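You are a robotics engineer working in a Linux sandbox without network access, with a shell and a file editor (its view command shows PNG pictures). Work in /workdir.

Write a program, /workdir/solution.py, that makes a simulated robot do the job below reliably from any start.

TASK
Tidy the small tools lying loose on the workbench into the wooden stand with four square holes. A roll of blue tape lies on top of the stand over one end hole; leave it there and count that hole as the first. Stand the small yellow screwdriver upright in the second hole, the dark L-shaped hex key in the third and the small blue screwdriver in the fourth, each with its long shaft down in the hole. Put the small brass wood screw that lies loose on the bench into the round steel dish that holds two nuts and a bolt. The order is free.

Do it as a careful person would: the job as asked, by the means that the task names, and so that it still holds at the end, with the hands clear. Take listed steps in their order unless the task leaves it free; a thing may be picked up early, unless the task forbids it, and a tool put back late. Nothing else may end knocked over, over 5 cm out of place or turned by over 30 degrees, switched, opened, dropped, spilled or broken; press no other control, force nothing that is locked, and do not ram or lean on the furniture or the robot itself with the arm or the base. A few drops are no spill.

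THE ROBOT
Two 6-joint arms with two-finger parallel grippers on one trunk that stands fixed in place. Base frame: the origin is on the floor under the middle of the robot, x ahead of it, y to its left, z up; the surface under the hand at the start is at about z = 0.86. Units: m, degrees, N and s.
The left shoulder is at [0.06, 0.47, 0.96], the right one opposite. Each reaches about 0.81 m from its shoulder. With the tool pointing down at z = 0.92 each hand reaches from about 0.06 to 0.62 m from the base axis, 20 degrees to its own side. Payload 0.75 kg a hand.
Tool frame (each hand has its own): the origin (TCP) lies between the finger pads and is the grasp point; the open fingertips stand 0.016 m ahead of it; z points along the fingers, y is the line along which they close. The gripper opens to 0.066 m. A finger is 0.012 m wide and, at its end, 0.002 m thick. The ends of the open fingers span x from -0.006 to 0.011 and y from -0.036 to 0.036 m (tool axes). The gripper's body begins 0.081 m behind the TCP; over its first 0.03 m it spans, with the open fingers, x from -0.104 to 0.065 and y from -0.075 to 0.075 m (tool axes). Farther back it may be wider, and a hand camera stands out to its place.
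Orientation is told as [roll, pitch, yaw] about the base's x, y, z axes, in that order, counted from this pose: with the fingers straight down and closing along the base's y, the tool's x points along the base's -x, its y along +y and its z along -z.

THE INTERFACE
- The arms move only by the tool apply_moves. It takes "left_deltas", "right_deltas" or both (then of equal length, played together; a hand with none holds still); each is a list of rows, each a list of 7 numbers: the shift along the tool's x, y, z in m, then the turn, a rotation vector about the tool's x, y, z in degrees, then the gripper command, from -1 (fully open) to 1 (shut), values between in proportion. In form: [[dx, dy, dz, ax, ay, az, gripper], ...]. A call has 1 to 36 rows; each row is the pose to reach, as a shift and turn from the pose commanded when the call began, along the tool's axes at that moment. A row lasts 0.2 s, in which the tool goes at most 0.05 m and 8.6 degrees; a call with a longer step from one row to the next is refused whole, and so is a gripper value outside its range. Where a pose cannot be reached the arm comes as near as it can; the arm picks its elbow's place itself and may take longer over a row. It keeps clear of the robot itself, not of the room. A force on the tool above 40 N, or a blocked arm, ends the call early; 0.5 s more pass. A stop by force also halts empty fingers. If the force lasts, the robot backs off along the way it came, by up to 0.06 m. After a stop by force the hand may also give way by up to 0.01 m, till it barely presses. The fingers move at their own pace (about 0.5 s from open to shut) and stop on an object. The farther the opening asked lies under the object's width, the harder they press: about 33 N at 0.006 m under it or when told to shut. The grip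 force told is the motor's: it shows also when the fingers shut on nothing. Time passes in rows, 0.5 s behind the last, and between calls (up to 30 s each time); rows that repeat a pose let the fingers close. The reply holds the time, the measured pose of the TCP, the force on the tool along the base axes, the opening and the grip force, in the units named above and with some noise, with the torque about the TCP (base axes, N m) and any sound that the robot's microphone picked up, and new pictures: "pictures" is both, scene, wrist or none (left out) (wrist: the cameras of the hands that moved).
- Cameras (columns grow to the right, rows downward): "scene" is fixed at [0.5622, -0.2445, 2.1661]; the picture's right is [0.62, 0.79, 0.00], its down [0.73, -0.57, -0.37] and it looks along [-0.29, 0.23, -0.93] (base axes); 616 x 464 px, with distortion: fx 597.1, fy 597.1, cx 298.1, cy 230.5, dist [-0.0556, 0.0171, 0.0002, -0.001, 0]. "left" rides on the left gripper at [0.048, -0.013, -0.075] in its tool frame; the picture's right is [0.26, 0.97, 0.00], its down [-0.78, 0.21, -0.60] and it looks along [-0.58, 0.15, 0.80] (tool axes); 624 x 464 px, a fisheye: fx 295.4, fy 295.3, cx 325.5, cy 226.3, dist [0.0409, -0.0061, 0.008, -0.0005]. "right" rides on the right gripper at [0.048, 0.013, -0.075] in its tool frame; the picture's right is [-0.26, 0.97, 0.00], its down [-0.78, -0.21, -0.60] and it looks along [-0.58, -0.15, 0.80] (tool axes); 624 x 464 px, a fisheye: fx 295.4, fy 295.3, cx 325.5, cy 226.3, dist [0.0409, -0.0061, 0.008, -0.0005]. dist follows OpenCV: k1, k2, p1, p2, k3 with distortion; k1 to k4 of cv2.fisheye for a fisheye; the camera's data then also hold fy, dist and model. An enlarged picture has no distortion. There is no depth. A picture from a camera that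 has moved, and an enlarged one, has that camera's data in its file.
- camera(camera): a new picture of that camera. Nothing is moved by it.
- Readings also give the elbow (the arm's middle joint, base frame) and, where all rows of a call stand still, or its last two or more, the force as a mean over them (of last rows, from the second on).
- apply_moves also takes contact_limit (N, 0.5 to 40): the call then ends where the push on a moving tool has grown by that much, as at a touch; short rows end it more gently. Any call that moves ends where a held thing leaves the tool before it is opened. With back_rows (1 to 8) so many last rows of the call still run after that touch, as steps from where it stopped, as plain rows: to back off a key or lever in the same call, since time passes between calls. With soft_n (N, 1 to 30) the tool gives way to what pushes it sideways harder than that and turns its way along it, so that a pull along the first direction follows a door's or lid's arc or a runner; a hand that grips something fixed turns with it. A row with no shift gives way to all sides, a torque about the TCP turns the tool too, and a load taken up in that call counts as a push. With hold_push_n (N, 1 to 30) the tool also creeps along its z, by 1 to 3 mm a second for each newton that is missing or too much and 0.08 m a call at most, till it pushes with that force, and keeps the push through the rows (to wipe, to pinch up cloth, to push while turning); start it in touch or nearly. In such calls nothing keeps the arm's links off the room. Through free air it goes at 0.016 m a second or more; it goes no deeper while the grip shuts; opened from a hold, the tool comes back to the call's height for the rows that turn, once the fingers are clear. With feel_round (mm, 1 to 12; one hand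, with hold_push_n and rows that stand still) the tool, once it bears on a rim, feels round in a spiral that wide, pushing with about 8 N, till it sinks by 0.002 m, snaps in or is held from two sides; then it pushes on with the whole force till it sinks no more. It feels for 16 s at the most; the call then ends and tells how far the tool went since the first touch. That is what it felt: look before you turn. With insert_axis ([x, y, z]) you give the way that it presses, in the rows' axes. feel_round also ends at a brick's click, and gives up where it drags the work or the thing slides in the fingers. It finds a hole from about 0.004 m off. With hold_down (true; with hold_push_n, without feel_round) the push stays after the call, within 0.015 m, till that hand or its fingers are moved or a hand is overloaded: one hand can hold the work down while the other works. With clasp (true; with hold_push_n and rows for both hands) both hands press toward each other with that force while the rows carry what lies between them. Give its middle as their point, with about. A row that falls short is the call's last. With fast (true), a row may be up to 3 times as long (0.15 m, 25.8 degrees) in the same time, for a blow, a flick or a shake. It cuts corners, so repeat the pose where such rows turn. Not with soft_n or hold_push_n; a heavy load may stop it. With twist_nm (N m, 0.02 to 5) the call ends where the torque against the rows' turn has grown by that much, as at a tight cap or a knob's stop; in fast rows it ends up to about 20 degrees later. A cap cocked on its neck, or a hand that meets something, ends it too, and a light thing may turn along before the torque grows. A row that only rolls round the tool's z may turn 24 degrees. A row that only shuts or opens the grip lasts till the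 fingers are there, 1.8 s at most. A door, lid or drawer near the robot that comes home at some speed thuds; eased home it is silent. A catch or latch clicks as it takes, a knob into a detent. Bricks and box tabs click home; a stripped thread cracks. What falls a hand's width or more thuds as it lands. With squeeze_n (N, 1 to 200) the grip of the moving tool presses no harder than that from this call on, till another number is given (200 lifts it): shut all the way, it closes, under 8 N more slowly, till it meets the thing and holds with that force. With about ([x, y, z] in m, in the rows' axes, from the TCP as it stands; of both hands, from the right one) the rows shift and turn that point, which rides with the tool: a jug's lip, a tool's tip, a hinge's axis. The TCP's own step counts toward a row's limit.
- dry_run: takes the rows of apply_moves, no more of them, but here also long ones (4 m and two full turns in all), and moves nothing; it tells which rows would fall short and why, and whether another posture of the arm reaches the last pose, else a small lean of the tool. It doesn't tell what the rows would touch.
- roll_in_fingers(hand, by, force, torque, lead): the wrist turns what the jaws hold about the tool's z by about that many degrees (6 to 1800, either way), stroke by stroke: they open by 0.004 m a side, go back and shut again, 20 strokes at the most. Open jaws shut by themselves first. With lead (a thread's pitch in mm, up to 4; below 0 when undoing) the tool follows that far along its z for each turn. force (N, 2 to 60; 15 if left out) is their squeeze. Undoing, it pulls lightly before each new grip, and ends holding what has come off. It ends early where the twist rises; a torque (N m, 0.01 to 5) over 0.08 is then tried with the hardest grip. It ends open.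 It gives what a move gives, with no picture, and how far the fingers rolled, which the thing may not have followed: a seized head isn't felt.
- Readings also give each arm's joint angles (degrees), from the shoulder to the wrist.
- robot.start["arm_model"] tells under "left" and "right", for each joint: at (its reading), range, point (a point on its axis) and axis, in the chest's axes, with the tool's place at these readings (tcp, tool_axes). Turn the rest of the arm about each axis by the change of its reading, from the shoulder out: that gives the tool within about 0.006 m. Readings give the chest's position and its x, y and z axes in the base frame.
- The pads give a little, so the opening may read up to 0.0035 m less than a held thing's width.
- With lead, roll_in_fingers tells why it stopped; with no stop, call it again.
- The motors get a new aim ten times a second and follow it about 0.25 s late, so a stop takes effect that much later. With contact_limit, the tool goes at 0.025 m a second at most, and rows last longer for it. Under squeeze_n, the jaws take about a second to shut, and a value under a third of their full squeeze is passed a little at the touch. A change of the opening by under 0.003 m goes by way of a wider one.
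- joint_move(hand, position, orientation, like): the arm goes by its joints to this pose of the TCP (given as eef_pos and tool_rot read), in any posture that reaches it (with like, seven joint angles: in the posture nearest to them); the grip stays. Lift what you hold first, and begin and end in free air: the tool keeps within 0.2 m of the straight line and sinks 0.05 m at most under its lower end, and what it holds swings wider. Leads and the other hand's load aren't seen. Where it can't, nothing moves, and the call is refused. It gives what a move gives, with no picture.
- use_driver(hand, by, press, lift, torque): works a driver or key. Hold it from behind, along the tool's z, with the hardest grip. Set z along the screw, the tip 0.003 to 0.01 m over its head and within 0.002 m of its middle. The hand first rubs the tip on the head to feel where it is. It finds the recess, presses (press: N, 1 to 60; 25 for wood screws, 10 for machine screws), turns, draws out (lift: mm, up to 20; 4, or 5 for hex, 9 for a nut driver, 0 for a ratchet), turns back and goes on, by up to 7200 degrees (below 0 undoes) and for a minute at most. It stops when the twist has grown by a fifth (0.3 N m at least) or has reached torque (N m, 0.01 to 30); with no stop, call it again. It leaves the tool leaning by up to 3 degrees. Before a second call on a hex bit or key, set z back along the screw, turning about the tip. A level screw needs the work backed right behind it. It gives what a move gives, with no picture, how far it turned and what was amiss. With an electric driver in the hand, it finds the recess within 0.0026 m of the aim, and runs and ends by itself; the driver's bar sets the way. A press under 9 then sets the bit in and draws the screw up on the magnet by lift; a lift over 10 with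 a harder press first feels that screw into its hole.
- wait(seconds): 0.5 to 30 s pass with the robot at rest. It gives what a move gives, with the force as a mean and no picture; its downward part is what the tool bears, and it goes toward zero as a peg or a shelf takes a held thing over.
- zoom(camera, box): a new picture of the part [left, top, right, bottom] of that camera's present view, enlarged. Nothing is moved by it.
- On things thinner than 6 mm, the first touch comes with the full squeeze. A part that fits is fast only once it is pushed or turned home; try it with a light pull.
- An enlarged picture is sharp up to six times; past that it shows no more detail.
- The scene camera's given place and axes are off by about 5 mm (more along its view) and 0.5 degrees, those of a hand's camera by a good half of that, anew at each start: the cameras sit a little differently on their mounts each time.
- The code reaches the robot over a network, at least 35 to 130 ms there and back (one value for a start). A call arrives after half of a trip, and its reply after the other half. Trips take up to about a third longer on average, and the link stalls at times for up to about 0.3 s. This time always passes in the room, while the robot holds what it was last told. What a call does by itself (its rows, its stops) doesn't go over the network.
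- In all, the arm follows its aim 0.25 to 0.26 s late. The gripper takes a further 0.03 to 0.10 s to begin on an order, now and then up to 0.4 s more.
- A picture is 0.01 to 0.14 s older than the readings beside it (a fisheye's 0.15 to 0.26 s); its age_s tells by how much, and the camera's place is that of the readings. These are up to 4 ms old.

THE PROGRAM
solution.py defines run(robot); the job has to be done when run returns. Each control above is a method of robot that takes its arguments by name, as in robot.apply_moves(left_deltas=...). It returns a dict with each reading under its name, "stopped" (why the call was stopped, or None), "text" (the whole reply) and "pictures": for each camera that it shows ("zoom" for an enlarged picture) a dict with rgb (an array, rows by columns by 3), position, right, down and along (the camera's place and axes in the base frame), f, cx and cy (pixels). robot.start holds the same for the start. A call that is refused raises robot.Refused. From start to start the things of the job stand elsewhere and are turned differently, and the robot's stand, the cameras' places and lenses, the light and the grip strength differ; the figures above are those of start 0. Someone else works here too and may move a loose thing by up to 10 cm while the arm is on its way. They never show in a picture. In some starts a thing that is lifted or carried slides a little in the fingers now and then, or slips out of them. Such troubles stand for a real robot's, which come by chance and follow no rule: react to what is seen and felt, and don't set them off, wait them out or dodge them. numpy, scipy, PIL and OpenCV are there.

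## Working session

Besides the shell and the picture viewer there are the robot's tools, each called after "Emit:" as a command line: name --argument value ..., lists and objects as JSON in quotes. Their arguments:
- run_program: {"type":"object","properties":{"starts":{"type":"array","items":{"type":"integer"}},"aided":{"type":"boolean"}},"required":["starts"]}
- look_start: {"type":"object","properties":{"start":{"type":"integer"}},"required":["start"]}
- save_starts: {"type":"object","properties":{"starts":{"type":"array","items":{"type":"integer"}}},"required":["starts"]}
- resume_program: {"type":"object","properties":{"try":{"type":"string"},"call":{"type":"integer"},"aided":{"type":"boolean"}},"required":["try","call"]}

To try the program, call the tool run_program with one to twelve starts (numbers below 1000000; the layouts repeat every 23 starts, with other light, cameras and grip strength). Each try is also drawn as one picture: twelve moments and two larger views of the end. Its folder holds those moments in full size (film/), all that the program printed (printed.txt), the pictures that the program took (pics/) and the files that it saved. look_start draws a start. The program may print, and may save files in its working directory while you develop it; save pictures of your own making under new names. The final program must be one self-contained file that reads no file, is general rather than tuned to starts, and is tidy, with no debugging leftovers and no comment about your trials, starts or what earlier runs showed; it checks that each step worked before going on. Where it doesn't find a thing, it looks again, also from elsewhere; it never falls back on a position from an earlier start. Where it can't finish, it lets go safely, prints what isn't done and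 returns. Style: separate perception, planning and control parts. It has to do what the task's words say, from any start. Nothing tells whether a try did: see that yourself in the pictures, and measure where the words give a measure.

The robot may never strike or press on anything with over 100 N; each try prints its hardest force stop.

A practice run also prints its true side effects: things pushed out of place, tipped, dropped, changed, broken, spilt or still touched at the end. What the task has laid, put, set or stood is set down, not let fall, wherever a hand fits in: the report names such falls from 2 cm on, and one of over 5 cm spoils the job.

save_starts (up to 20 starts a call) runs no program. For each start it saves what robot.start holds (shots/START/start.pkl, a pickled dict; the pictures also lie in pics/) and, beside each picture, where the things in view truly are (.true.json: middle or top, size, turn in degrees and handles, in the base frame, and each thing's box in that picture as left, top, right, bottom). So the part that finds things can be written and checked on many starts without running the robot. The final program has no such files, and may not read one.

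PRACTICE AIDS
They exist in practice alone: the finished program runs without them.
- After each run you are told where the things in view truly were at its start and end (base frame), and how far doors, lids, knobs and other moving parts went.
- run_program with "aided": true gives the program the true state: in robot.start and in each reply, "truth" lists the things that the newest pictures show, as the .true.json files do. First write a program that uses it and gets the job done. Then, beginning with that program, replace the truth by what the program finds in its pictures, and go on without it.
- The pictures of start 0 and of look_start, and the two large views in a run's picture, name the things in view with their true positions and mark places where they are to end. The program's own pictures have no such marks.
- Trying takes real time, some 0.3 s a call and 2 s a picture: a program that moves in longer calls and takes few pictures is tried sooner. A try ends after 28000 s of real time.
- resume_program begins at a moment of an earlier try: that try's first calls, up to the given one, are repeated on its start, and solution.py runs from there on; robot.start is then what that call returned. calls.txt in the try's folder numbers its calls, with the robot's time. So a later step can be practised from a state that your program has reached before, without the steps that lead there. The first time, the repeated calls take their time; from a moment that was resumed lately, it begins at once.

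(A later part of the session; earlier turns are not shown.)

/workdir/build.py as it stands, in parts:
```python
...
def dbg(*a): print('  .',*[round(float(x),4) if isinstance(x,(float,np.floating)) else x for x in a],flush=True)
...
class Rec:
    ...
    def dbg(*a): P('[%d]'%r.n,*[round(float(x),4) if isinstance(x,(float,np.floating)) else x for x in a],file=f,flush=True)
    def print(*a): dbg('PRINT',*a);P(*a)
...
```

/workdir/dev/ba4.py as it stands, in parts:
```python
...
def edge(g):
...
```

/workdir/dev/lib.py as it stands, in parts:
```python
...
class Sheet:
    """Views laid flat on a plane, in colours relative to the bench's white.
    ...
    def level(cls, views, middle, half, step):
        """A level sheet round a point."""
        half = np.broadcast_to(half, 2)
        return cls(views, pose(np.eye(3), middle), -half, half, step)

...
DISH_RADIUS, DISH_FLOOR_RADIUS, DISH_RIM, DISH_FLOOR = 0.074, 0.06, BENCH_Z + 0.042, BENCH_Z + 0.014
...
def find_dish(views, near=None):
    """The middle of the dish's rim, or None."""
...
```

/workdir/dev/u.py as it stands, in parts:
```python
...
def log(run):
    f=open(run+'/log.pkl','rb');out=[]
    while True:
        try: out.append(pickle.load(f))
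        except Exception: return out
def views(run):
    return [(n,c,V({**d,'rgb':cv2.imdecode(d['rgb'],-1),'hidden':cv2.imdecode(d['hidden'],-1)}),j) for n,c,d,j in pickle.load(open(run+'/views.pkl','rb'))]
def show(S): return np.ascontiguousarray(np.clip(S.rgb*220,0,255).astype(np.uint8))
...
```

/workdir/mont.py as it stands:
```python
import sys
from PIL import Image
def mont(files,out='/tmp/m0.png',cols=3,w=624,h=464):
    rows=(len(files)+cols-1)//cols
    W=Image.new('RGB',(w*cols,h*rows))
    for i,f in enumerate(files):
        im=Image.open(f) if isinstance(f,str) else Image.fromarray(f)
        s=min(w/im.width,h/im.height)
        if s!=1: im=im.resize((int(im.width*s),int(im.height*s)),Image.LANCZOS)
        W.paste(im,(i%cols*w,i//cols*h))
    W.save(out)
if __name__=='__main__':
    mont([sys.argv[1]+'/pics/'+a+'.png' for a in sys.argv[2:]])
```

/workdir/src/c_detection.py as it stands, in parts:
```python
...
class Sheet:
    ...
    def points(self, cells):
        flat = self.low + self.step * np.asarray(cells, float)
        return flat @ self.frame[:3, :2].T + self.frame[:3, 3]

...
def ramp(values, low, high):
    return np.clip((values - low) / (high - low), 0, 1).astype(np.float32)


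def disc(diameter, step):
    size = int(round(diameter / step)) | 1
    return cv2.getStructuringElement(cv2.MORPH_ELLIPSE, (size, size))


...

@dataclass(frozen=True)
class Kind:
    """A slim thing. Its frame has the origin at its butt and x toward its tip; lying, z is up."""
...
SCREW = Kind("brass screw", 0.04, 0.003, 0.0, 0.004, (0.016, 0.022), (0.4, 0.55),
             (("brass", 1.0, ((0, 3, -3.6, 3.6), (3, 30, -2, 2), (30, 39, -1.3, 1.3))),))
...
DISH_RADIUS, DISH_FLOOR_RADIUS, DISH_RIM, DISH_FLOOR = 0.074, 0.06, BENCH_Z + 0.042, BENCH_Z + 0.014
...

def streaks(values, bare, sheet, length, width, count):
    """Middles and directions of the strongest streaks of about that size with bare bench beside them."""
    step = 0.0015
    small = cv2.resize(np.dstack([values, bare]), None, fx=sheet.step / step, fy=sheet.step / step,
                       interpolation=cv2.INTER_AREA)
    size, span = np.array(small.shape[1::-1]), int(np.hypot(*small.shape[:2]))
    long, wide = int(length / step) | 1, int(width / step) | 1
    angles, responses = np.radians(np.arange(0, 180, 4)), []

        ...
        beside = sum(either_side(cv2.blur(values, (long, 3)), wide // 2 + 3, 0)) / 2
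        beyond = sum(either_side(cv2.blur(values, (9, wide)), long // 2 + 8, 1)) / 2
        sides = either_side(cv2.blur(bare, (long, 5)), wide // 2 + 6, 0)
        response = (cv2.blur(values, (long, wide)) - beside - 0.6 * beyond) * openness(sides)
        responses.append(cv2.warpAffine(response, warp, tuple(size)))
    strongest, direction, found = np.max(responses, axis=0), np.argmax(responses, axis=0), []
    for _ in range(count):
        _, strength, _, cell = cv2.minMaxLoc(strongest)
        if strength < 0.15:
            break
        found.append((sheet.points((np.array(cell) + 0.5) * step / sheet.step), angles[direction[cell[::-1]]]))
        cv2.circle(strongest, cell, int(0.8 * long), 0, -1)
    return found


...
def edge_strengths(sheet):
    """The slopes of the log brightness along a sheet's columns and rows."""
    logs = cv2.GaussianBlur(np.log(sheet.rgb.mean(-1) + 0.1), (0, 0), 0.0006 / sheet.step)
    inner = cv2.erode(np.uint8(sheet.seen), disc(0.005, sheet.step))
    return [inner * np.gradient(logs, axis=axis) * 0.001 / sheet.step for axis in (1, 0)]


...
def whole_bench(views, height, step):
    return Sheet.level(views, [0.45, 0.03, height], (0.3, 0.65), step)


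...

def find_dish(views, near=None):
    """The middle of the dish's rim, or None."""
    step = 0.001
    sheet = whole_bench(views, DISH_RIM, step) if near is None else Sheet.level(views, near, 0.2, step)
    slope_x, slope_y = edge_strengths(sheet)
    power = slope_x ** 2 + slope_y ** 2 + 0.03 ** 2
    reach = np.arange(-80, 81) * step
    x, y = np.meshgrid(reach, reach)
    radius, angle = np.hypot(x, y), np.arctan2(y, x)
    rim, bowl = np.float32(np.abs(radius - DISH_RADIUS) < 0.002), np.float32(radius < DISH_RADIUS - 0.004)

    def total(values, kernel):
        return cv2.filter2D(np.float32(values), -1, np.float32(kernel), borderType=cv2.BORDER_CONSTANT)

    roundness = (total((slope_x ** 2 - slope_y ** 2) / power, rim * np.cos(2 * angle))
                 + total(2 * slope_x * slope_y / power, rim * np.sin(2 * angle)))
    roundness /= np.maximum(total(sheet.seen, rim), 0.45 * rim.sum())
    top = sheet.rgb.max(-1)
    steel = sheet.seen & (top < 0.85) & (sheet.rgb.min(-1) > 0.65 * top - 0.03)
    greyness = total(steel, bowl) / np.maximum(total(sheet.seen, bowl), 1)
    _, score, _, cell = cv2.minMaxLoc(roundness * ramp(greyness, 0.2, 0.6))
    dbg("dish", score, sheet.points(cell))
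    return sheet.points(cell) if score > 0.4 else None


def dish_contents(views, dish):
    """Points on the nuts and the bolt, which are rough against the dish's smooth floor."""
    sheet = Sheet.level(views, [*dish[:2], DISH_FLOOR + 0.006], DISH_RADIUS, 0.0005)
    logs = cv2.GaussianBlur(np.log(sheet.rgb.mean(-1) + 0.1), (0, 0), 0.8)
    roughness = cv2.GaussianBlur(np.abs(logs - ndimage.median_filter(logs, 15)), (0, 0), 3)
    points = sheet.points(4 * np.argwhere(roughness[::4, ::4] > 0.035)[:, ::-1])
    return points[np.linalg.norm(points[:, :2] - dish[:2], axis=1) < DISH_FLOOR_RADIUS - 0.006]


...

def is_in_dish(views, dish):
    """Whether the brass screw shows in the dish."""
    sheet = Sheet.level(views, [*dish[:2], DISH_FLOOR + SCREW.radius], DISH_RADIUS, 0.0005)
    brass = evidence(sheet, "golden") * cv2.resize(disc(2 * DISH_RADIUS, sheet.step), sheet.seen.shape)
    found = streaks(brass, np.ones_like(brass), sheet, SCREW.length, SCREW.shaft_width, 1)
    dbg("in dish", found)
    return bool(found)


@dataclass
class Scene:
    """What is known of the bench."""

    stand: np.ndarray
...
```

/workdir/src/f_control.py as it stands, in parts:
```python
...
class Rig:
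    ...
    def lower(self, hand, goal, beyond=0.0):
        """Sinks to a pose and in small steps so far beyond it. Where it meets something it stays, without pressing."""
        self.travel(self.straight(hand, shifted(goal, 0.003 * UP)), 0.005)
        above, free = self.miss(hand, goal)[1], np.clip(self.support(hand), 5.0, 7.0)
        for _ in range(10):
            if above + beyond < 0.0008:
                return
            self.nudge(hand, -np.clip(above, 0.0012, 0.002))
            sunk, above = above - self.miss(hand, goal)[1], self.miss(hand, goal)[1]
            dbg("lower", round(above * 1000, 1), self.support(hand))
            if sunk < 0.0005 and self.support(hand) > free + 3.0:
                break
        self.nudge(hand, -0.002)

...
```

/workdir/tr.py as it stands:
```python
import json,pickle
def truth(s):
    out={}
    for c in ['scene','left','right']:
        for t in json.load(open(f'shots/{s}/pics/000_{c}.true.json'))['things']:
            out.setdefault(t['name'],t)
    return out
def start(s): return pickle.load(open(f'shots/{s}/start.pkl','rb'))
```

```bash
cd /workdir && cat src/b_calibration.py; cat dev/u.py dev/m.py dev/f.py dev/tk.py dev/acc.py; ls; ls tries 2>/dev/null | tail -30
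```

```text
# ======================================================================================
# Perception: where the hands and the cameras truly are
# ======================================================================================

FINGERTIP_CORNERS = np.array([[0.0098, -0.033, 0.016], [0.0098, 0.033, 0.016]])


def small_motion(values):
    return pose(turn(values[:3]), values[3:])


def find_fingertips(views, mount):
    """Pixels of the open fingers' corners, which stay dark while the background changes."""
    brightest = np.max([view.rgb.mean(-1) for view in views], axis=0).astype(np.float32)
    half, scale, corners = 28, 6, []
    for corner in FINGERTIP_CORNERS:
        outward = corner + [0.001, -0.001 * np.sign(corner[1]), 0]
        guess, beyond = views[0].pixels(place(inverse(mount), [corner, outward]))
        patch = cv2.getRectSubPix(brightest, (2 * half, 2 * half), tuple(guess))
        patch = cv2.resize(patch, None, fx=scale, fy=scale, interpolation=cv2.INTER_CUBIC)
        labels, count = ndimage.label(patch < np.percentile(patch, [3, 70]).mean())
        if count == 0:
            return None
        rows, columns = np.nonzero(labels == 1 + np.argmax(np.bincount(labels.ravel())[1:]))
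        spots = (np.column_stack([columns, rows]) + 0.5) / scale - half
        spot = spots[np.argmax(spots @ (beyond - guess))]
        if np.abs(spot).max() > half - 1:
            return None
        corners.append(guess + spot)
    return np.array(corners)


def bench_features(view):
    """SIFT features of a view, taken from its projection onto the bench."""
    step, corner = 0.001, np.array([0.2, -0.6, BENCH_Z + 0.02])
    rows, columns = np.mgrid[:750, :1250].astype(np.float32)
    pixels = view.project(corner + step * np.dstack([rows, columns, 0 * rows])).astype(np.float32)
    flat = cv2.remap(view.rgb, pixels, None, cv2.INTER_CUBIC)
    dark = cv2.morphologyEx(np.uint8(flat.max(-1) < 75), cv2.MORPH_OPEN, np.ones((15, 15)))
    usable = cv2.erode(np.uint8(view.shows(pixels, 3) & (dark == 0)), np.ones((13, 13)))
    sift = cv2.SIFT_create(1500, contrastThreshold=0.015)
    keys, looks = sift.detectAndCompute(cv2.cvtColor(flat, cv2.COLOR_RGB2GRAY), usable)
    if len(keys) < 10:
        return None
    places = corner + step * np.array([[key.pt[1], key.pt[0], 0] for key in keys])
    return places, view.local_rays(view.project(places)), looks, np.radians([key.angle for key in keys])


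def track_features(views):
    """For each sighting of a feature that several views share: its view, its track and its ray in the camera."""
    features = {i: found for i, found in enumerate(map(bench_features, views)) if found is not None}
    counts = [len(found[0]) for found in features.values()]
    firsts = dict(zip(features, np.cumsum([0] + counts)))
    matcher, links = cv2.BFMatcher(), []
    for (i, one), (j, other) in itertools.combinations(features.items(), 2):
        if gap(views[i].frame, views[j].frame)[0] < 0.04:
            continue
        pairs = [(best.queryIdx, best.trainIdx) for best, second in matcher.knnMatch(one[2], other[2], k=2)
                 if best.distance < 0.7 * second.distance]
        links += [(firsts[i] + a, firsts[j] + b) for a, b in pairs
                  if np.linalg.norm(one[0][a] - other[0][b]) < 0.1 and abs(wrap(one[3][a] - other[3][b])) < 0.4]
    if len(links) < 100:
        return None
    graph = sparse.coo_matrix((np.ones(len(links)), np.transpose(links)), shape=(sum(counts),) * 2)
    tracks = sparse.csgraph.connected_components(graph, directed=False)[1]
    shared = np.bincount(tracks)[tracks] > 1
    rays = np.vstack([found[1] for found in features.values()])
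    return np.repeat(list(features), counts)[shared], np.unique(tracks[shared], return_inverse=True)[1], rays[shared]


class Bundle:
    """Rays of tracked features, which meet in points when the cameras' poses are right."""

    def __init__(self, views, tracks, rays):
        self.views, self.tracks, self.rays = views, tracks, rays
        self.adder = sparse.csr_matrix((np.ones(len(tracks)), (tracks, np.arange(len(tracks)))))
        self.weights, self.misses, self.points = np.ones(len(tracks)), None, None

    def total(self, values):
        return (self.adder @ values.reshape(len(values), -1)).reshape(-1, *values.shape[1:])

    def equations(self, frames, softness):
        """Normal equations for a small turn and shift of each view; misses over softness pixels count less."""
        eyes, rays = frames[self.views, :3, 3], np.einsum("nij,nj->ni", frames[self.views, :3, :3], self.rays)
        across = np.eye(3) - rays[:, :, None] * rays[:, None, :]
        for _ in range(4):
            pull = across * self.weights[:, None, None]
            slack = np.linalg.inv(self.total(pull) + 1e-9 * np.eye(3))
            self.points = (slack @ self.total(pull @ eyes[..., None]))[..., 0]
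            sight = self.points[self.tracks] - eyes
            depths = np.maximum((sight * rays).sum(1), 0.1)
            offsets = sight - depths[:, None] * rays
            pixel = np.minimum(depths, 0.3) / 300
            self.misses = np.linalg.norm(offsets, axis=1) / pixel
            self.weights = 2 / pixel ** 2 / (1 + (self.misses / softness) ** 2)
        slopes = np.concatenate([depths[:, None, None] * np.cross(np.eye(3), rays[:, None, :]), -across], axis=2)
        count, place_of = len(rays), np.arange(len(rays) + 1)
        by_view = sparse.bsr_matrix((slopes, self.views, place_of), shape=(3 * count, 6 * len(frames)))
        pulled = sparse.bsr_matrix((pull @ slopes, self.views, place_of), shape=by_view.shape)
        by_point = (sparse.kron(self.adder, np.eye(3)) @ pulled).toarray()
        eased_off = (slack @ by_point.reshape(len(slack), 3, -1)).reshape(by_point.shape)
        return (by_view.T @ pulled).toarray() - by_point.T @ eased_off, pulled.T @ offsets.ravel()


def bench_level(points):
    """The height of the lowest level on which many of the points lie, or None."""
    heights = points[np.abs(points[:, 2] - BENCH_Z) < 0.04, 2]
    crowd = np.array([np.sum(np.abs(heights - height) < 0.001) for height in heights])
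    if len(heights) == 0 or crowd.max() < 15:
        return None
    lowest = heights[crowd > 0.3 * crowd.max()].min()
    return np.median(heights[np.abs(heights - lowest - 0.001) < 0.003])


class Calibration:
    """Offsets of the arms' joints and feet and of the cameras' mounts, fitted to what the cameras see.

    Heights are counted so that the bench top, as it is measured, lies at BENCH_Z.
    """

    JOINTS = {"left": slice(0, 6), "right": slice(6, 12)}
    MOUNTS = {"left": slice(12, 18), "right": slice(18, 24), "scene": slice(24, 30)}
    FEET = {"left": slice(30, 33), "right": slice(33, 36)}
    SPREAD = np.concatenate([np.radians([0.5, 0.5, 0.5, 3, 3, 3] * 2), [0.005, 0.005, 0.005, 0.003, 0.003, 0.005] * 2,
                             [0.009, 0.009, 0.009, 0.005, 0.005, 0.012], [0.003] * 6])
    JITTER = np.array([0.001, 0.001, 0.001, 0.0005, 0.0005, 0.0005])

    def __init__(self, start):
        self.start = start
        self.read_chains = {hand: Chain(start, hand) for hand in SIDE}
        self.given_mounts = {hand: inverse(read_pose(start, hand)) @ View(start["pictures"][hand]).given
                             for hand in SIDE}
        self.rise = np.zeros(3)
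        self.adopt(np.zeros(len(self.SPREAD)))

    def adopt(self, values):
        self.values = values
        self.chains = {hand: Chain(self.start, hand, values[self.JOINTS[hand]], values[self.FEET[hand]] + self.rise)
                       for hand in SIDE}

    def mount(self, hand):
        return self.given_mounts[hand] @ small_motion(self.values[self.MOUNTS[hand]])

    def correction(self, hand, joints):
        """The motion that takes a hand from where it is read to where it is."""
        return self.chains[hand].forward(joints)[0] @ inverse(self.read_chains[hand].forward(joints)[0])

    def camera_frame(self, camera, given, joints):
        frame = given @ small_motion(self.values[self.MOUNTS[camera]])
        return shifted(frame, self.rise) if camera == "scene" else self.correction(camera, joints) @ frame

    def predict(self, values, shots, tips):
        """Under these values: the views' poses, and by how many pixels the fingertips miss their pictures."""
        self.adopt(values)
        frames = np.array([self.camera_frame(camera, view.given, joints) for camera, view, joints in shots])
        misses = [view.pixels(place(inverse(self.mount(hand)), FINGERTIP_CORNERS)) - corners
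                  for hand, view, corners in tips]
        return frames, np.ravel(misses)

    def fit(self, shots):
        """Fits to (camera, view, joints) taken with open fingers; tells whether the views then agree."""
        sightings = track_features([view for _, view, _ in shots])
        if sightings is None:
            return False
        bundle, tips = Bundle(*sightings), []
        for hand in SIDE:
            views = [view for camera, view, _ in shots if camera == hand]
            corners = find_fingertips(views, self.given_mounts[hand])
            if corners is not None:
                tips.append((hand, views[0], corners))
        cameras = np.array([camera for camera, _, _ in shots])
        spread = np.concatenate([self.SPREAD, np.outer(np.where(cameras == "scene", 1e-3, 1), self.JITTER).ravel()])
        known = len(self.values)
        state = np.concatenate([self.values, np.zeros(6 * len(shots))])
        for softness in (30, 20, 10, 5, 3, 2, 1, 1, 0.7, 0.5, 0.5, 0.5):
            frames, tip_misses = self.predict(state[:known], shots, tips)
            slope, tip_slope = np.eye(6 * len(shots), len(state), known), np.zeros((len(tip_misses), len(state)))
            for i, step in enumerate(1e-5 * np.eye(known)):
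                moved, moved_misses = self.predict(state[:known] + step, shots, tips)
                turns = turn_of(moved[:, :3, :3] @ frames[:, :3, :3].transpose(0, 2, 1))
                slope[:, i] = np.hstack([turns, (moved - frames)[:, :3, 3]]).ravel() / 1e-5
                tip_slope[:, i] = (moved_misses - tip_misses) / 1e-5
            for frame, jitter in zip(frames, state[known:].reshape(-1, 6)):
                frame[:] = pose(turn(jitter[:3]) @ frame[:3, :3], frame[:3, 3] + jitter[3:])
            stiffness, force = bundle.equations(frames, softness)
            state = state - np.linalg.solve(
                slope.T @ stiffness @ slope + 2 * tip_slope.T @ tip_slope + np.diag(spread ** -2),
                slope.T @ force + 2 * tip_slope.T @ tip_misses + state / spread ** 2)
        level = bench_level(bundle.points[bundle.total(1.0 * (bundle.misses < 1)) >= 3])
        if level is not None:
            self.rise = self.rise + (BENCH_Z - level) * UP
        for (_, view, _), frame in zip(shots, self.predict(state[:known], shots, tips)[0]):
            view.frame = frame
        agree = [bundle.misses[cameras[bundle.views] == camera] < 1 for camera in self.MOUNTS]
        dbg("calibration", [(len(s), round(float(s.mean()), 2)) for s in agree], tip_misses.round(1), level, "jitter", 1000 * state[known:].reshape(-1, 6)[cameras != "scene"].std(0))
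        dbg(np.degrees(self.values[:12]).round(2), *[np.r_[np.degrees(self.values[m][:3]), 1000 * self.values[m][3:]].round(1) for m in self.MOUNTS.values()], self.values[30:] * 1000)
        return all(share.sum() > 100 and share.mean() > 0.5 for share in agree)
import sys,pickle,glob,time;sys.path[:0]=['/workdir/dev','/workdir']
import lib
from lib import *
from tr import *
from mont import mont
def V(d):
    v=View.__new__(View);v.__dict__.update(d);return v
def log(run):
    f=open(run+'/log.pkl','rb');out=[]
    while True:
        try: out.append(pickle.load(f))
        except Exception: return out
def views(run):
    return [(n,c,V({**d,'rgb':cv2.imdecode(d['rgb'],-1),'hidden':cv2.imdecode(d['hidden'],-1)}),j) for n,c,d,j in pickle.load(open(run+'/views.pkl','rb'))]
def show(S): return np.ascontiguousarray(np.clip(S.rgb*220,0,255).astype(np.uint8))
def world(run):
    """calibrated shots of the first survey, cached"""
    import os
    run=glob.glob('/workdir/runs/'+run)[0];vs=views(run);cal=Calibration(log(run)[0][2])
    n=[k for k,c,v,j in vs if c=='scene'][0]+10;shots=[(c,v,j) for k,c,v,j in vs if k<n]
    if os.path.exists(run+'/cal.pkl'): val,cal.rise=pickle.load(open(run+'/cal.pkl','rb'));cal.adopt(val)
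    else:
        d=lib.dbg;lib.dbg=lambda *a:0;cal.fit(shots);lib.dbg=d;pickle.dump((cal.values,cal.rise),open(run+'/cal.pkl','wb'))
    return cal,[v for c,v,j in shots if c!='scene'],[v for c,v,j in shots if c=='scene']
def scene_of(run):
    cal,ws,ov=world(run);d=lib.dbg;lib.dbg=lambda *a:0
    J=Job.__new__(Job);e=find_bench_edge(ov);J.scene=sc=Scene(find_stand(ov),find_dish(ov),e);sc.lying=find_lying(ov,KINDS,e);sc.clutter=Clutter(ws+ov,e,J.is_known);lib.dbg=d
    return cal,ws,ov,sc
from u import *
r=glob.glob('/workdir/runs/'+sys.argv[1])[0];vs=views(r);ims=[]
for n in map(int,sys.argv[2:]):
    for k,c,v,j in vs:
        if k==n:
            im=v.rgb.copy();cv2.drawContours(im,cv2.findContours(v.hidden,0,1)[0],-1,(255,0,255),1)
            if c!='scene': im=np.ascontiguousarray(im[::-1,::-1])
            cv2.putText(im,str(n),(5,25),0,.8,(0,255,0),2);ims.append(im)
mont(ims,cols=min(len(ims),3 if len(ims)<7 else 4),w=480 if len(ims)<7 else 400,h=360 if len(ims)<7 else 300)
from u import *
L=log(glob.glob('/workdir/runs/'+sys.argv[1])[0]);h=sys.argv[2]
for i in range(int(sys.argv[3]),int(sys.argv[4])+1):
    n,k,r=L[i]
    if n=='apply_moves': print(i,[(a[0],len(b)) for a,b in k.items() if 'deltas' in a],r['time_s'],r[h+'_eef_pos'],r[h+'_contact_force'],r[h+'_opening'],r['stopped'],[l for l in r['text'].split('\n') if 'sound' in l or 'heard' in l])
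from u import *
L=log(glob.glob('/workdir/runs/'+sys.argv[1])[0]);last={}
for i,(n,k,r) in enumerate(L):
    if isinstance(r,str) or not r.get('truth'): continue
    T=r['truth'];T=T['things'] if isinstance(T,dict) and 'things' in T else T
    for t in T:
        if any(a in t['name'] for a in sys.argv[2:]):
            v=(t.get('centre') or t.get('top'),t.get('yaw'),t.get('tilt'))
            if last.get(t['name'])!=v: print(i,t['name'],*v);last[t['name']]=v
from u import *
import re
H={'hex key':('stout hex key','third'),'yellow':('yellow screwdriver','second'),'blue':('blue screwdriver','fourth')}
for run in sorted(glob.glob('/workdir/runs/'+sys.argv[1])):
    L=log(run);st=[];cur={}
    for n,k,r in L:
        if not isinstance(r,str) and r.get('truth'):
            T=r['truth'];T=T['things'] if isinstance(T,dict) else T
            cur={**cur,**{t['name']:t for t in T}}
        st.append(cur)
    out=[]
    for l in open(run+'/dbg.txt'):
        m=re.match(r'\[(\d+)\] (\w+) (.*)',l)
        if not m: continue
        i=int(m[1])
        if m[2]=='grasp': key=next((v for a,v in H.items() if a in l),None);hand=l.split(' [')[0].split()[-2][0]
        if m[2]=='in':
            t=st[i].get(key[0]);h=st[i].get(key[1]+' hole of the tool stand')
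            if t and h: out.append('%s/%s %s t%d'%(key[0][:1],hand,np.round(1000*(np.array(t['centre'])-h['top']-[0,0,t['size'][0]/2])).astype(int),t['tilt']))
    print(run[14:],*out,sep=' | ')
build.py
dev
exp1.py
mont.py
pics
runs
shots
solution.py
src
start0
tr.py
```

```bash
cd /workdir && sed -i 's/        self.nudge(hand, -0.002)/        self.nudge(hand, 0.002)/' src/f_control.py && python build.py lib && ls runs && cat > dev/t5.py <<'E'
from u import *
ims=[]
for run in sorted(glob.glob('/workdir/runs/00[78]_start*')):
    if not run[-1].isdigit(): continue
    try: vs=views(run)
    except Exception as e: print(run,e);continue
    sc=[(n,v) for n,c,v,j in vs if c=='scene']
    d=lib.dbg;lib.dbg=lambda *a:0
    first=[v for n,v in sc[:10]];dish=find_dish(first)
    # last overview
    last=[v for n,v in sc[-14:]]
    lib.dbg=d
    for vv in (first,last):
        lib.dbg=lambda *a:0;dish=find_dish(vv);lib.dbg=d
        S=Sheet.level(vv,[*dish[:2],DISH_FLOOR+.003],DISH_RADIUS,0.0005)
        ims.append(show(S))
    print(run)
mont(ims,cols=6,w=297,h=297)
E
python dev/t5.py; ls /tmp/m*.png
```

```text
003_start0
004_start3
004_start6
005_start1
005_start19
006_start0
007_start0
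007_start1
007_start2
007_start3
008_start10
008_start11
008_start4
008_start5
008_start6
008_start7
008_start8
008_start9
/workdir/runs/007_start0
/workdir/runs/007_start1
/workdir/runs/007_start2
/workdir/runs/007_start3
/workdir/runs/008_start10
/workdir/runs/008_start11
/workdir/runs/008_start4
/workdir/runs/008_start5
/workdir/runs/008_start6
/workdir/runs/008_start7
/workdir/runs/008_start8
/workdir/runs/008_start9
/tmp/m0.png
/tmp/m1.png
```

View /tmp/m0.png

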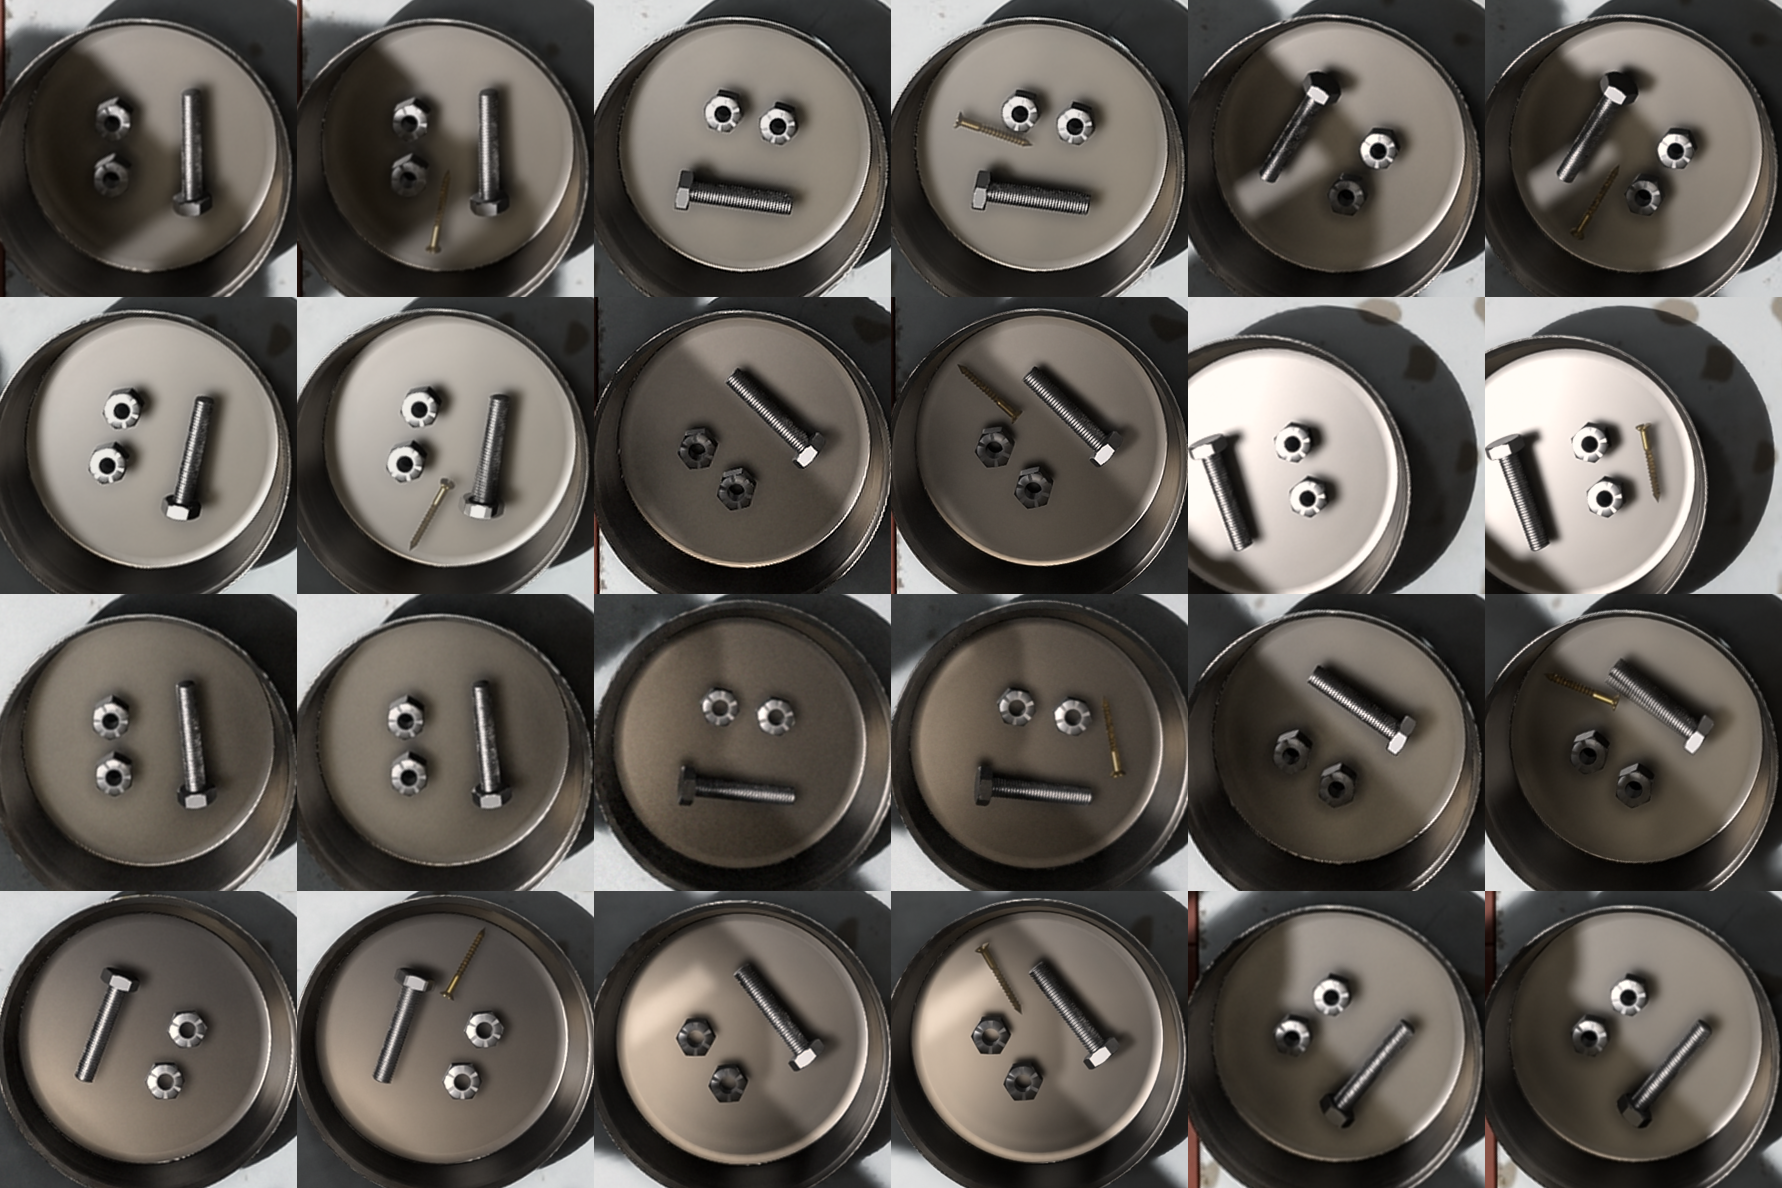

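View /tmp/m1.png

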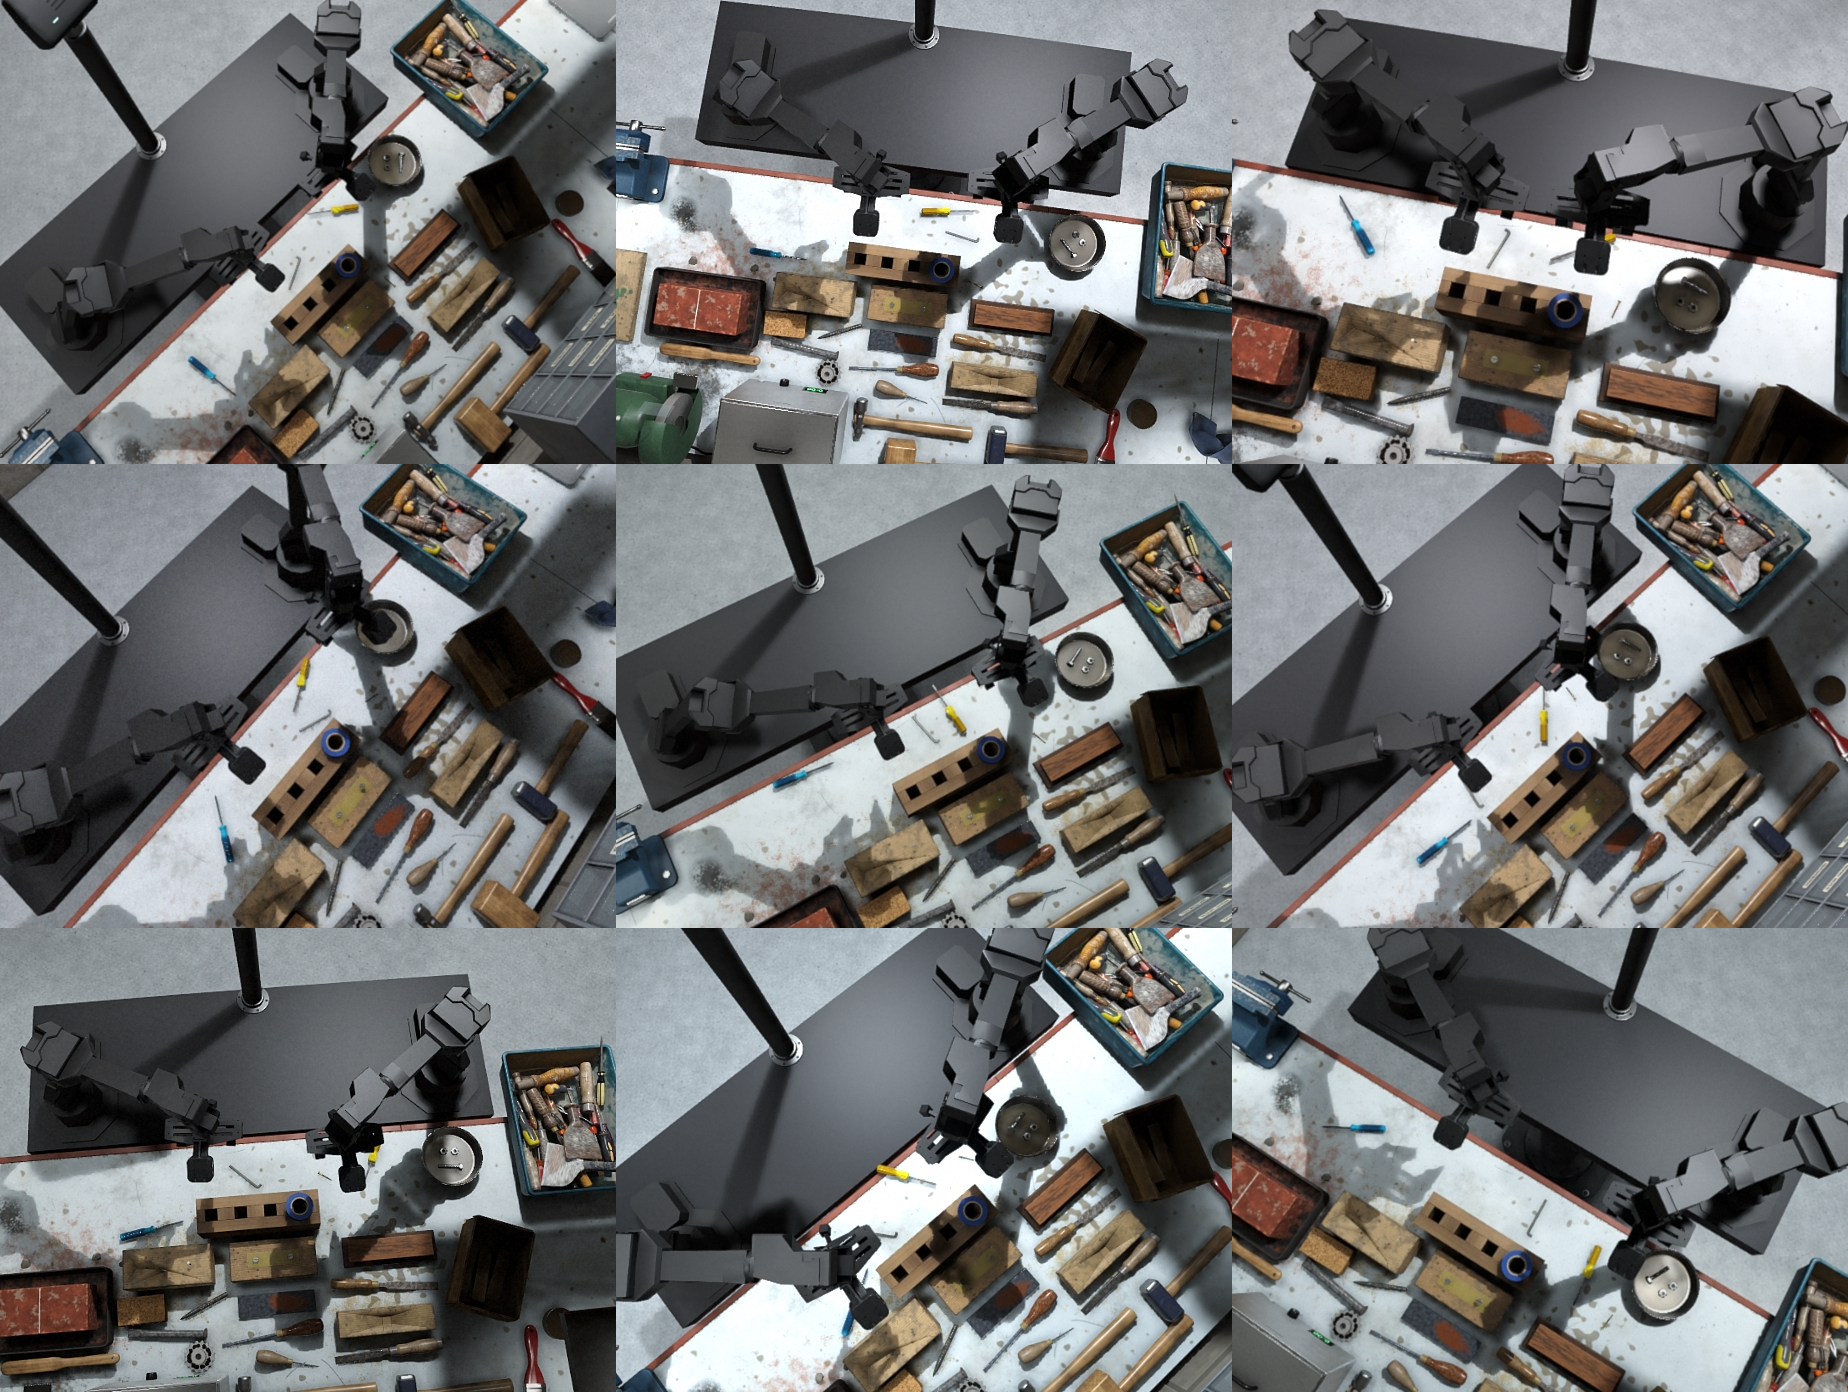

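```bash
cd /workdir && python - <<'E'
import re
p='src/c_detection.py';s=open(p).read()
a=s.index('def find_dish(');b=s.index('def dish_contents(')
s=s[:a]+'''def roundness(sheet, radius):
    """For each cell of a sheet, how much of a circle of that radius round it shows as an edge."""
    slope_x, slope_y = edge_strengths(sheet)
    power = slope_x ** 2 + slope_y ** 2 + 0.03 ** 2
    reach = int(radius / sheet.step) + 4
    y, x = sheet.step * np.mgrid[-reach:reach + 1, -reach:reach + 1]
    circle, angle = np.abs(np.hypot(x, y) - radius) < 0.002, np.arctan2(y, x)

    def total(values, kernel):
        return cv2.filter2D(np.float32(values), -1, np.float32(kernel), borderType=cv2.BORDER_CONSTANT)

    return ((total((slope_x ** 2 - slope_y ** 2) / power, circle * np.cos(2 * angle))
             + total(2 * slope_x * slope_y / power, circle * np.sin(2 * angle)))
            / np.maximum(total(sheet.seen, circle), 0.45 * circle.sum()))


def find_dish(views):
    """The middle of the dish's rim, from the circles of its rim and of its floor, or None."""
    rim, floor = whole_bench(views, DISH_RIM, 0.001), whole_bench(views, DISH_FLOOR, 0.001)
    floors = cv2.dilate(roundness(floor, DISH_FLOOR_RADIUS + 0.003), disc(0.005, floor.step))
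    _, score, _, cell = cv2.minMaxLoc((roundness(rim, DISH_RADIUS) + floors) / 2)
    dbg("dish", score, rim.points(cell))
    return rim.points(cell) if score > 0.4 else None


'''+s[b:]
a=s.index('def is_in_dish(');b=s.index('@dataclass\nclass Scene')
s=s[:a]+'''def is_in_dish(views, dish):
    """Whether the brass screw shows in the dish, as a streak that is yellower than the steel round it."""
    sheet = Sheet.level(views, [*dish[:2], DISH_FLOOR + SCREW.radius], DISH_FLOOR_RADIUS + 0.004, 0.0005)
    _, green, blue = np.moveaxis(cv2.GaussianBlur(sheet.rgb, (0, 0), 1), -1, 0)
    yellowness = np.log((green + 0.03) / (blue + 0.03))
    brass = ramp(cv2.morphologyEx(yellowness, cv2.MORPH_TOPHAT, disc(0.008, sheet.step)), 0.04, 0.16)
    brass *= cv2.getStructuringElement(cv2.MORPH_ELLIPSE, brass.shape)
    found = streaks(np.pad(brass, 40), np.pad(np.ones_like(brass), 40, "edge"), sheet, SCREW.length, SCREW.shaft_width, 1)
    dbg("in dish", found)
    return bool(found)


'''+s[b:]
s=s.replace('''        if strength < 0.15:
            break
        found.append''','''        dbg("streak", strength) if count == 1 else 0
        if strength < 0.15:
            break
        found.append''')
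open(p,'w').write(s)
E
python build.py lib; cat tr.py; cat > dev/t5.py <<'E'
from u import *
for run in sorted(glob.glob('/workdir/runs/00[78]_start*')):
    vs=views(run)
    sc=[(n,v) for n,c,v,j in vs if c=='scene']
    first=[v for n,v in sc[:10]];last=[v for n,v in sc[-14:]]
    print(run)
    out=[]
    lib.dbg=lambda *a:out.append(a[:3] if a[0]!='in dish' else '')
    for vv in (first,last):
        dish=find_dish(vv);is_in_dish(vv,dish)
    T=[t for t in (lambda T:T['things'] if isinstance(T,dict) else T)(log(run)[0][2]['truth']) if 'dish' in t['name']]
    print(*[np.round(x,3) for o in out for x in o[1:]],[t.get('centre') or t.get('top') for t in T])
E
python dev/t5.py
```

```text
import json,pickle
def truth(s):
    out={}
    for c in ['scene','left','right']:
        for t in json.load(open(f'shots/{s}/pics/000_{c}.true.json'))['things']:
            out.setdefault(t['name'],t)
    return out
def start(s): return pickle.load(open(f'shots/{s}/start.pkl','rb'))
/workdir/runs/007_start0
0.696 [0.281 0.358 0.902] 0.11 0.698 [0.281 0.358 0.902] 0.538 [[0.286, 0.36, 0.881]]
/workdir/runs/007_start1
0.705 [0.395 0.445 0.902] 0.157 0.695 [0.395 0.445 0.902] 0.369 [[0.396, 0.443, 0.881]]
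/workdir/runs/007_start2
0.698 [0.322 0.386 0.902] 0.037 0.709 [0.322 0.386 0.902] 0.653 [[0.314, 0.388, 0.881]]
/workdir/runs/007_start3
0.752 [0.401 0.404 0.902] 0.228 0.752 [0.401 0.405 0.902] 0.251 [[0.395, 0.404, 0.881]]
/workdir/runs/008_start10
0.698 [0.342 0.47  0.902] 0.134 0.729 [0.342 0.471 0.902] 0.663 [[0.335, 0.473, 0.881]]
/workdir/runs/008_start11
0.757 [0.307 0.313 0.902] 0.245 0.751 [0.308 0.312 0.902] 0.578 [[0.31, 0.313, 0.881]]
/workdir/runs/008_start4
0.719 [0.412 0.475 0.902] 0.111 0.73 [0.413 0.475 0.902] 0.114 [[0.416, 0.473, 0.881]]
/workdir/runs/008_start5
0.697 [0.331 0.433 0.902] 0.081 0.72 [0.331 0.433 0.902] 0.771 [[0.33, 0.433, 0.881]]
/workdir/runs/008_start6
0.719 [0.374 0.495 0.902] 0.146 0.745 [0.374 0.495 0.902] 0.724 [[0.371, 0.493, 0.881]]
/workdir/runs/008_start7
0.722 [0.402 0.448 0.902] 0.046 0.747 [0.402 0.448 0.902] 0.646 [[0.411, 0.443, 0.881]]
/workdir/runs/008_start8
0.71 [0.319 0.402 0.902] 0.069 0.717 [0.32  0.403 0.902] 0.498 [[0.317, 0.403, 0.881]]
/workdir/runs/008_start9
0.727 [0.337 0.441 0.902] 0.146 0.73 [0.337 0.441 0.902] 0.086 [[0.332, 0.441, 0.881]]
```

```bash
cd /workdir && python - <<'E'
p='src/c_detection.py';s=open(p).read()
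a=s.index('def is_in_dish(');b=s.index('@dataclass\nclass Scene')
s=s[:a]+'''def is_in_dish(views, dish):
    """Whether the brass screw shows in the dish, as a streak that is yellower than the steel round it."""
    sheet = Sheet.level(views, [*dish[:2], DISH_FLOOR + SCREW.radius], DISH_FLOOR_RADIUS + 0.002, 0.0005)
    _, green, blue = np.moveaxis(cv2.GaussianBlur(sheet.rgb, (0, 0), 1), -1, 0)
    yellowness = np.uint8(255 * ramp(np.log((green + 0.03) / (blue + 0.03)), -0.2, 0.8))
    brass = ramp(cv2.subtract(yellowness, cv2.medianBlur(yellowness, 51)) / 255, 0.04, 0.16)
    brass *= cv2.getStructuringElement(cv2.MORPH_ELLIPSE, brass.shape)
    return bool(streaks(brass, np.ones_like(brass), sheet, SCREW.length, SCREW.shaft_width, 1))


'''+s[b:]
open(p,'w').write(s)
E
python build.py lib; python dev/t5.py | grep -v runs
```

```text
0.696 [0.281 0.358 0.902] 0.249 0.698 [0.281 0.358 0.902] 0.518 [[0.286, 0.36, 0.881]]
0.705 [0.395 0.445 0.902] 0.077 0.695 [0.395 0.445 0.902] 0.382 [[0.396, 0.443, 0.881]]
0.698 [0.322 0.386 0.902] 0.117 0.709 [0.322 0.386 0.902] 0.673 [[0.314, 0.388, 0.881]]
0.752 [0.401 0.404 0.902] 0.279 0.752 [0.401 0.405 0.902] 0.272 [[0.395, 0.404, 0.881]]
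0.698 [0.342 0.47  0.902] 0.105 0.729 [0.342 0.471 0.902] 0.639 [[0.335, 0.473, 0.881]]
0.757 [0.307 0.313 0.902] 0.369 0.751 [0.308 0.312 0.902] 0.588 [[0.31, 0.313, 0.881]]
0.719 [0.412 0.475 0.902] 0.16 0.73 [0.413 0.475 0.902] 0.15 [[0.416, 0.473, 0.881]]
0.697 [0.331 0.433 0.902] 0.013 0.72 [0.331 0.433 0.902] 0.753 [[0.33, 0.433, 0.881]]
0.719 [0.374 0.495 0.902] 0.185 0.745 [0.374 0.495 0.902] 0.734 [[0.371, 0.493, 0.881]]
0.722 [0.402 0.448 0.902] 0.004 0.747 [0.402 0.448 0.902] 0.658 [[0.411, 0.443, 0.881]]
0.71 [0.319 0.402 0.902] 0.018 0.717 [0.32  0.403 0.902] 0.503 [[0.317, 0.403, 0.881]]
0.727 [0.337 0.441 0.902] 0.089 0.73 [0.337 0.441 0.902] 0.091 [[0.332, 0.441, 0.881]]
```

```bash
cd /workdir && python - <<'E'
p='src/c_detection.py';s=open(p).read()
a=s.index('def is_in_dish(');b=s.index('@dataclass\nclass Scene')
s=s[:a]+'''def is_in_dish(views, dish):
    """Whether the brass screw shows in the dish, as a streak that is yellower and less blue than the floor round it."""
    def excess(values):
        levels = np.uint8(255 * ramp(values, values.min(), values.max() + 1e-6))
        return cv2.subtract(levels, cv2.medianBlur(levels, 31)) * np.ptp(values) / 255

    sheet = Sheet.level(views, [*dish[:2], DISH_FLOOR + SCREW.radius], DISH_FLOOR_RADIUS + 0.002, 0.0005)
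    _, green, blue = np.log(np.moveaxis(cv2.GaussianBlur(sheet.rgb, (0, 0), 1), -1, 0) + 0.03)
    brass = ramp(excess(green - blue), 0.03, 0.13) * cv2.getStructuringElement(cv2.MORPH_ELLIPSE, blue.shape)
    return bool(streaks(brass, np.ones_like(brass), sheet, SCREW.length, SCREW.shaft_width, 1))


'''+s[b:]
open(p,'w').write(s)
E
python build.py lib; python dev/t5.py | grep -v runs; grep -n "nudge(hand, 0.002)" src/f_control.py
```

```text
0.696 [0.281 0.358 0.902] 0.197 0.698 [0.281 0.358 0.902] 0.605 [[0.286, 0.36, 0.881]]
0.705 [0.395 0.445 0.902] 0.085 0.695 [0.395 0.445 0.902] 0.466 [[0.396, 0.443, 0.881]]
0.698 [0.322 0.386 0.902] 0.121 0.709 [0.322 0.386 0.902] 0.715 [[0.314, 0.388, 0.881]]
0.752 [0.401 0.404 0.902] 0.269 0.752 [0.401 0.405 0.902] 0.351 [[0.395, 0.404, 0.881]]
0.698 [0.342 0.47  0.902] 0.16 0.729 [0.342 0.471 0.902] 0.676 [[0.335, 0.473, 0.881]]
0.757 [0.307 0.313 0.902] 0.302 0.751 [0.308 0.312 0.902] 0.623 [[0.31, 0.313, 0.881]]
0.719 [0.412 0.475 0.902] 0.143 0.73 [0.413 0.475 0.902] 0.145 [[0.416, 0.473, 0.881]]
0.697 [0.331 0.433 0.902] 0.057 0.72 [0.331 0.433 0.902] 0.799 [[0.33, 0.433, 0.881]]
0.719 [0.374 0.495 0.902] 0.204 0.745 [0.374 0.495 0.902] 0.749 [[0.371, 0.493, 0.881]]
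0.722 [0.402 0.448 0.902] 0.014 0.747 [0.402 0.448 0.902] 0.7 [[0.411, 0.443, 0.881]]
0.71 [0.319 0.402 0.902] 0.062 0.717 [0.32  0.403 0.902] 0.557 [[0.317, 0.403, 0.881]]
0.727 [0.337 0.441 0.902] 0.107 0.73 [0.337 0.441 0.902] 0.1 [[0.332, 0.441, 0.881]]
213:        self.nudge(hand, 0.002)
```

```bash
cd /workdir && python - <<'E'
p='src/c_detection.py';s=open(p).read()
s=s.replace('''        dbg("streak", strength) if count == 1 else 0
        if strength < 0.15:''','''        if strength < least:''')
s=s.replace("def streaks(values, bare, sheet, length, width, count):","def streaks(values, bare, sheet, length, width, count, least=0.15):")
a=s.index('def is_in_dish(');b=s.index('@dataclass\nclass Scene')
s=s[:a]+'''def is_in_dish(views, dish):
    """Whether the brass screw shows in the dish, as a streak that is yellower than the floor round it."""
    sheet = Sheet.level(views, [*dish[:2], DISH_FLOOR + SCREW.radius], DISH_FLOOR_RADIUS + 0.002, 0.0005)
    _, green, blue = np.log(np.moveaxis(cv2.GaussianBlur(sheet.rgb, (0, 0), 1), -1, 0) + 0.03)
    yellowness = np.uint8(255 * ramp(green - blue, -0.2, 0.8))
    brass = ramp(cv2.subtract(yellowness, cv2.medianBlur(yellowness, 31)) / 255, 0.03, 0.13)
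    brass *= cv2.getStructuringElement(cv2.MORPH_ELLIPSE, brass.shape)
    return bool(streaks(brass, np.ones_like(brass), sheet, SCREW.length, SCREW.shaft_width, 1, 0.36))


'''+s[b:]
open(p,'w').write(s)
E
python build.py dev; python -c "import solution"
```

```text
(no output)
```

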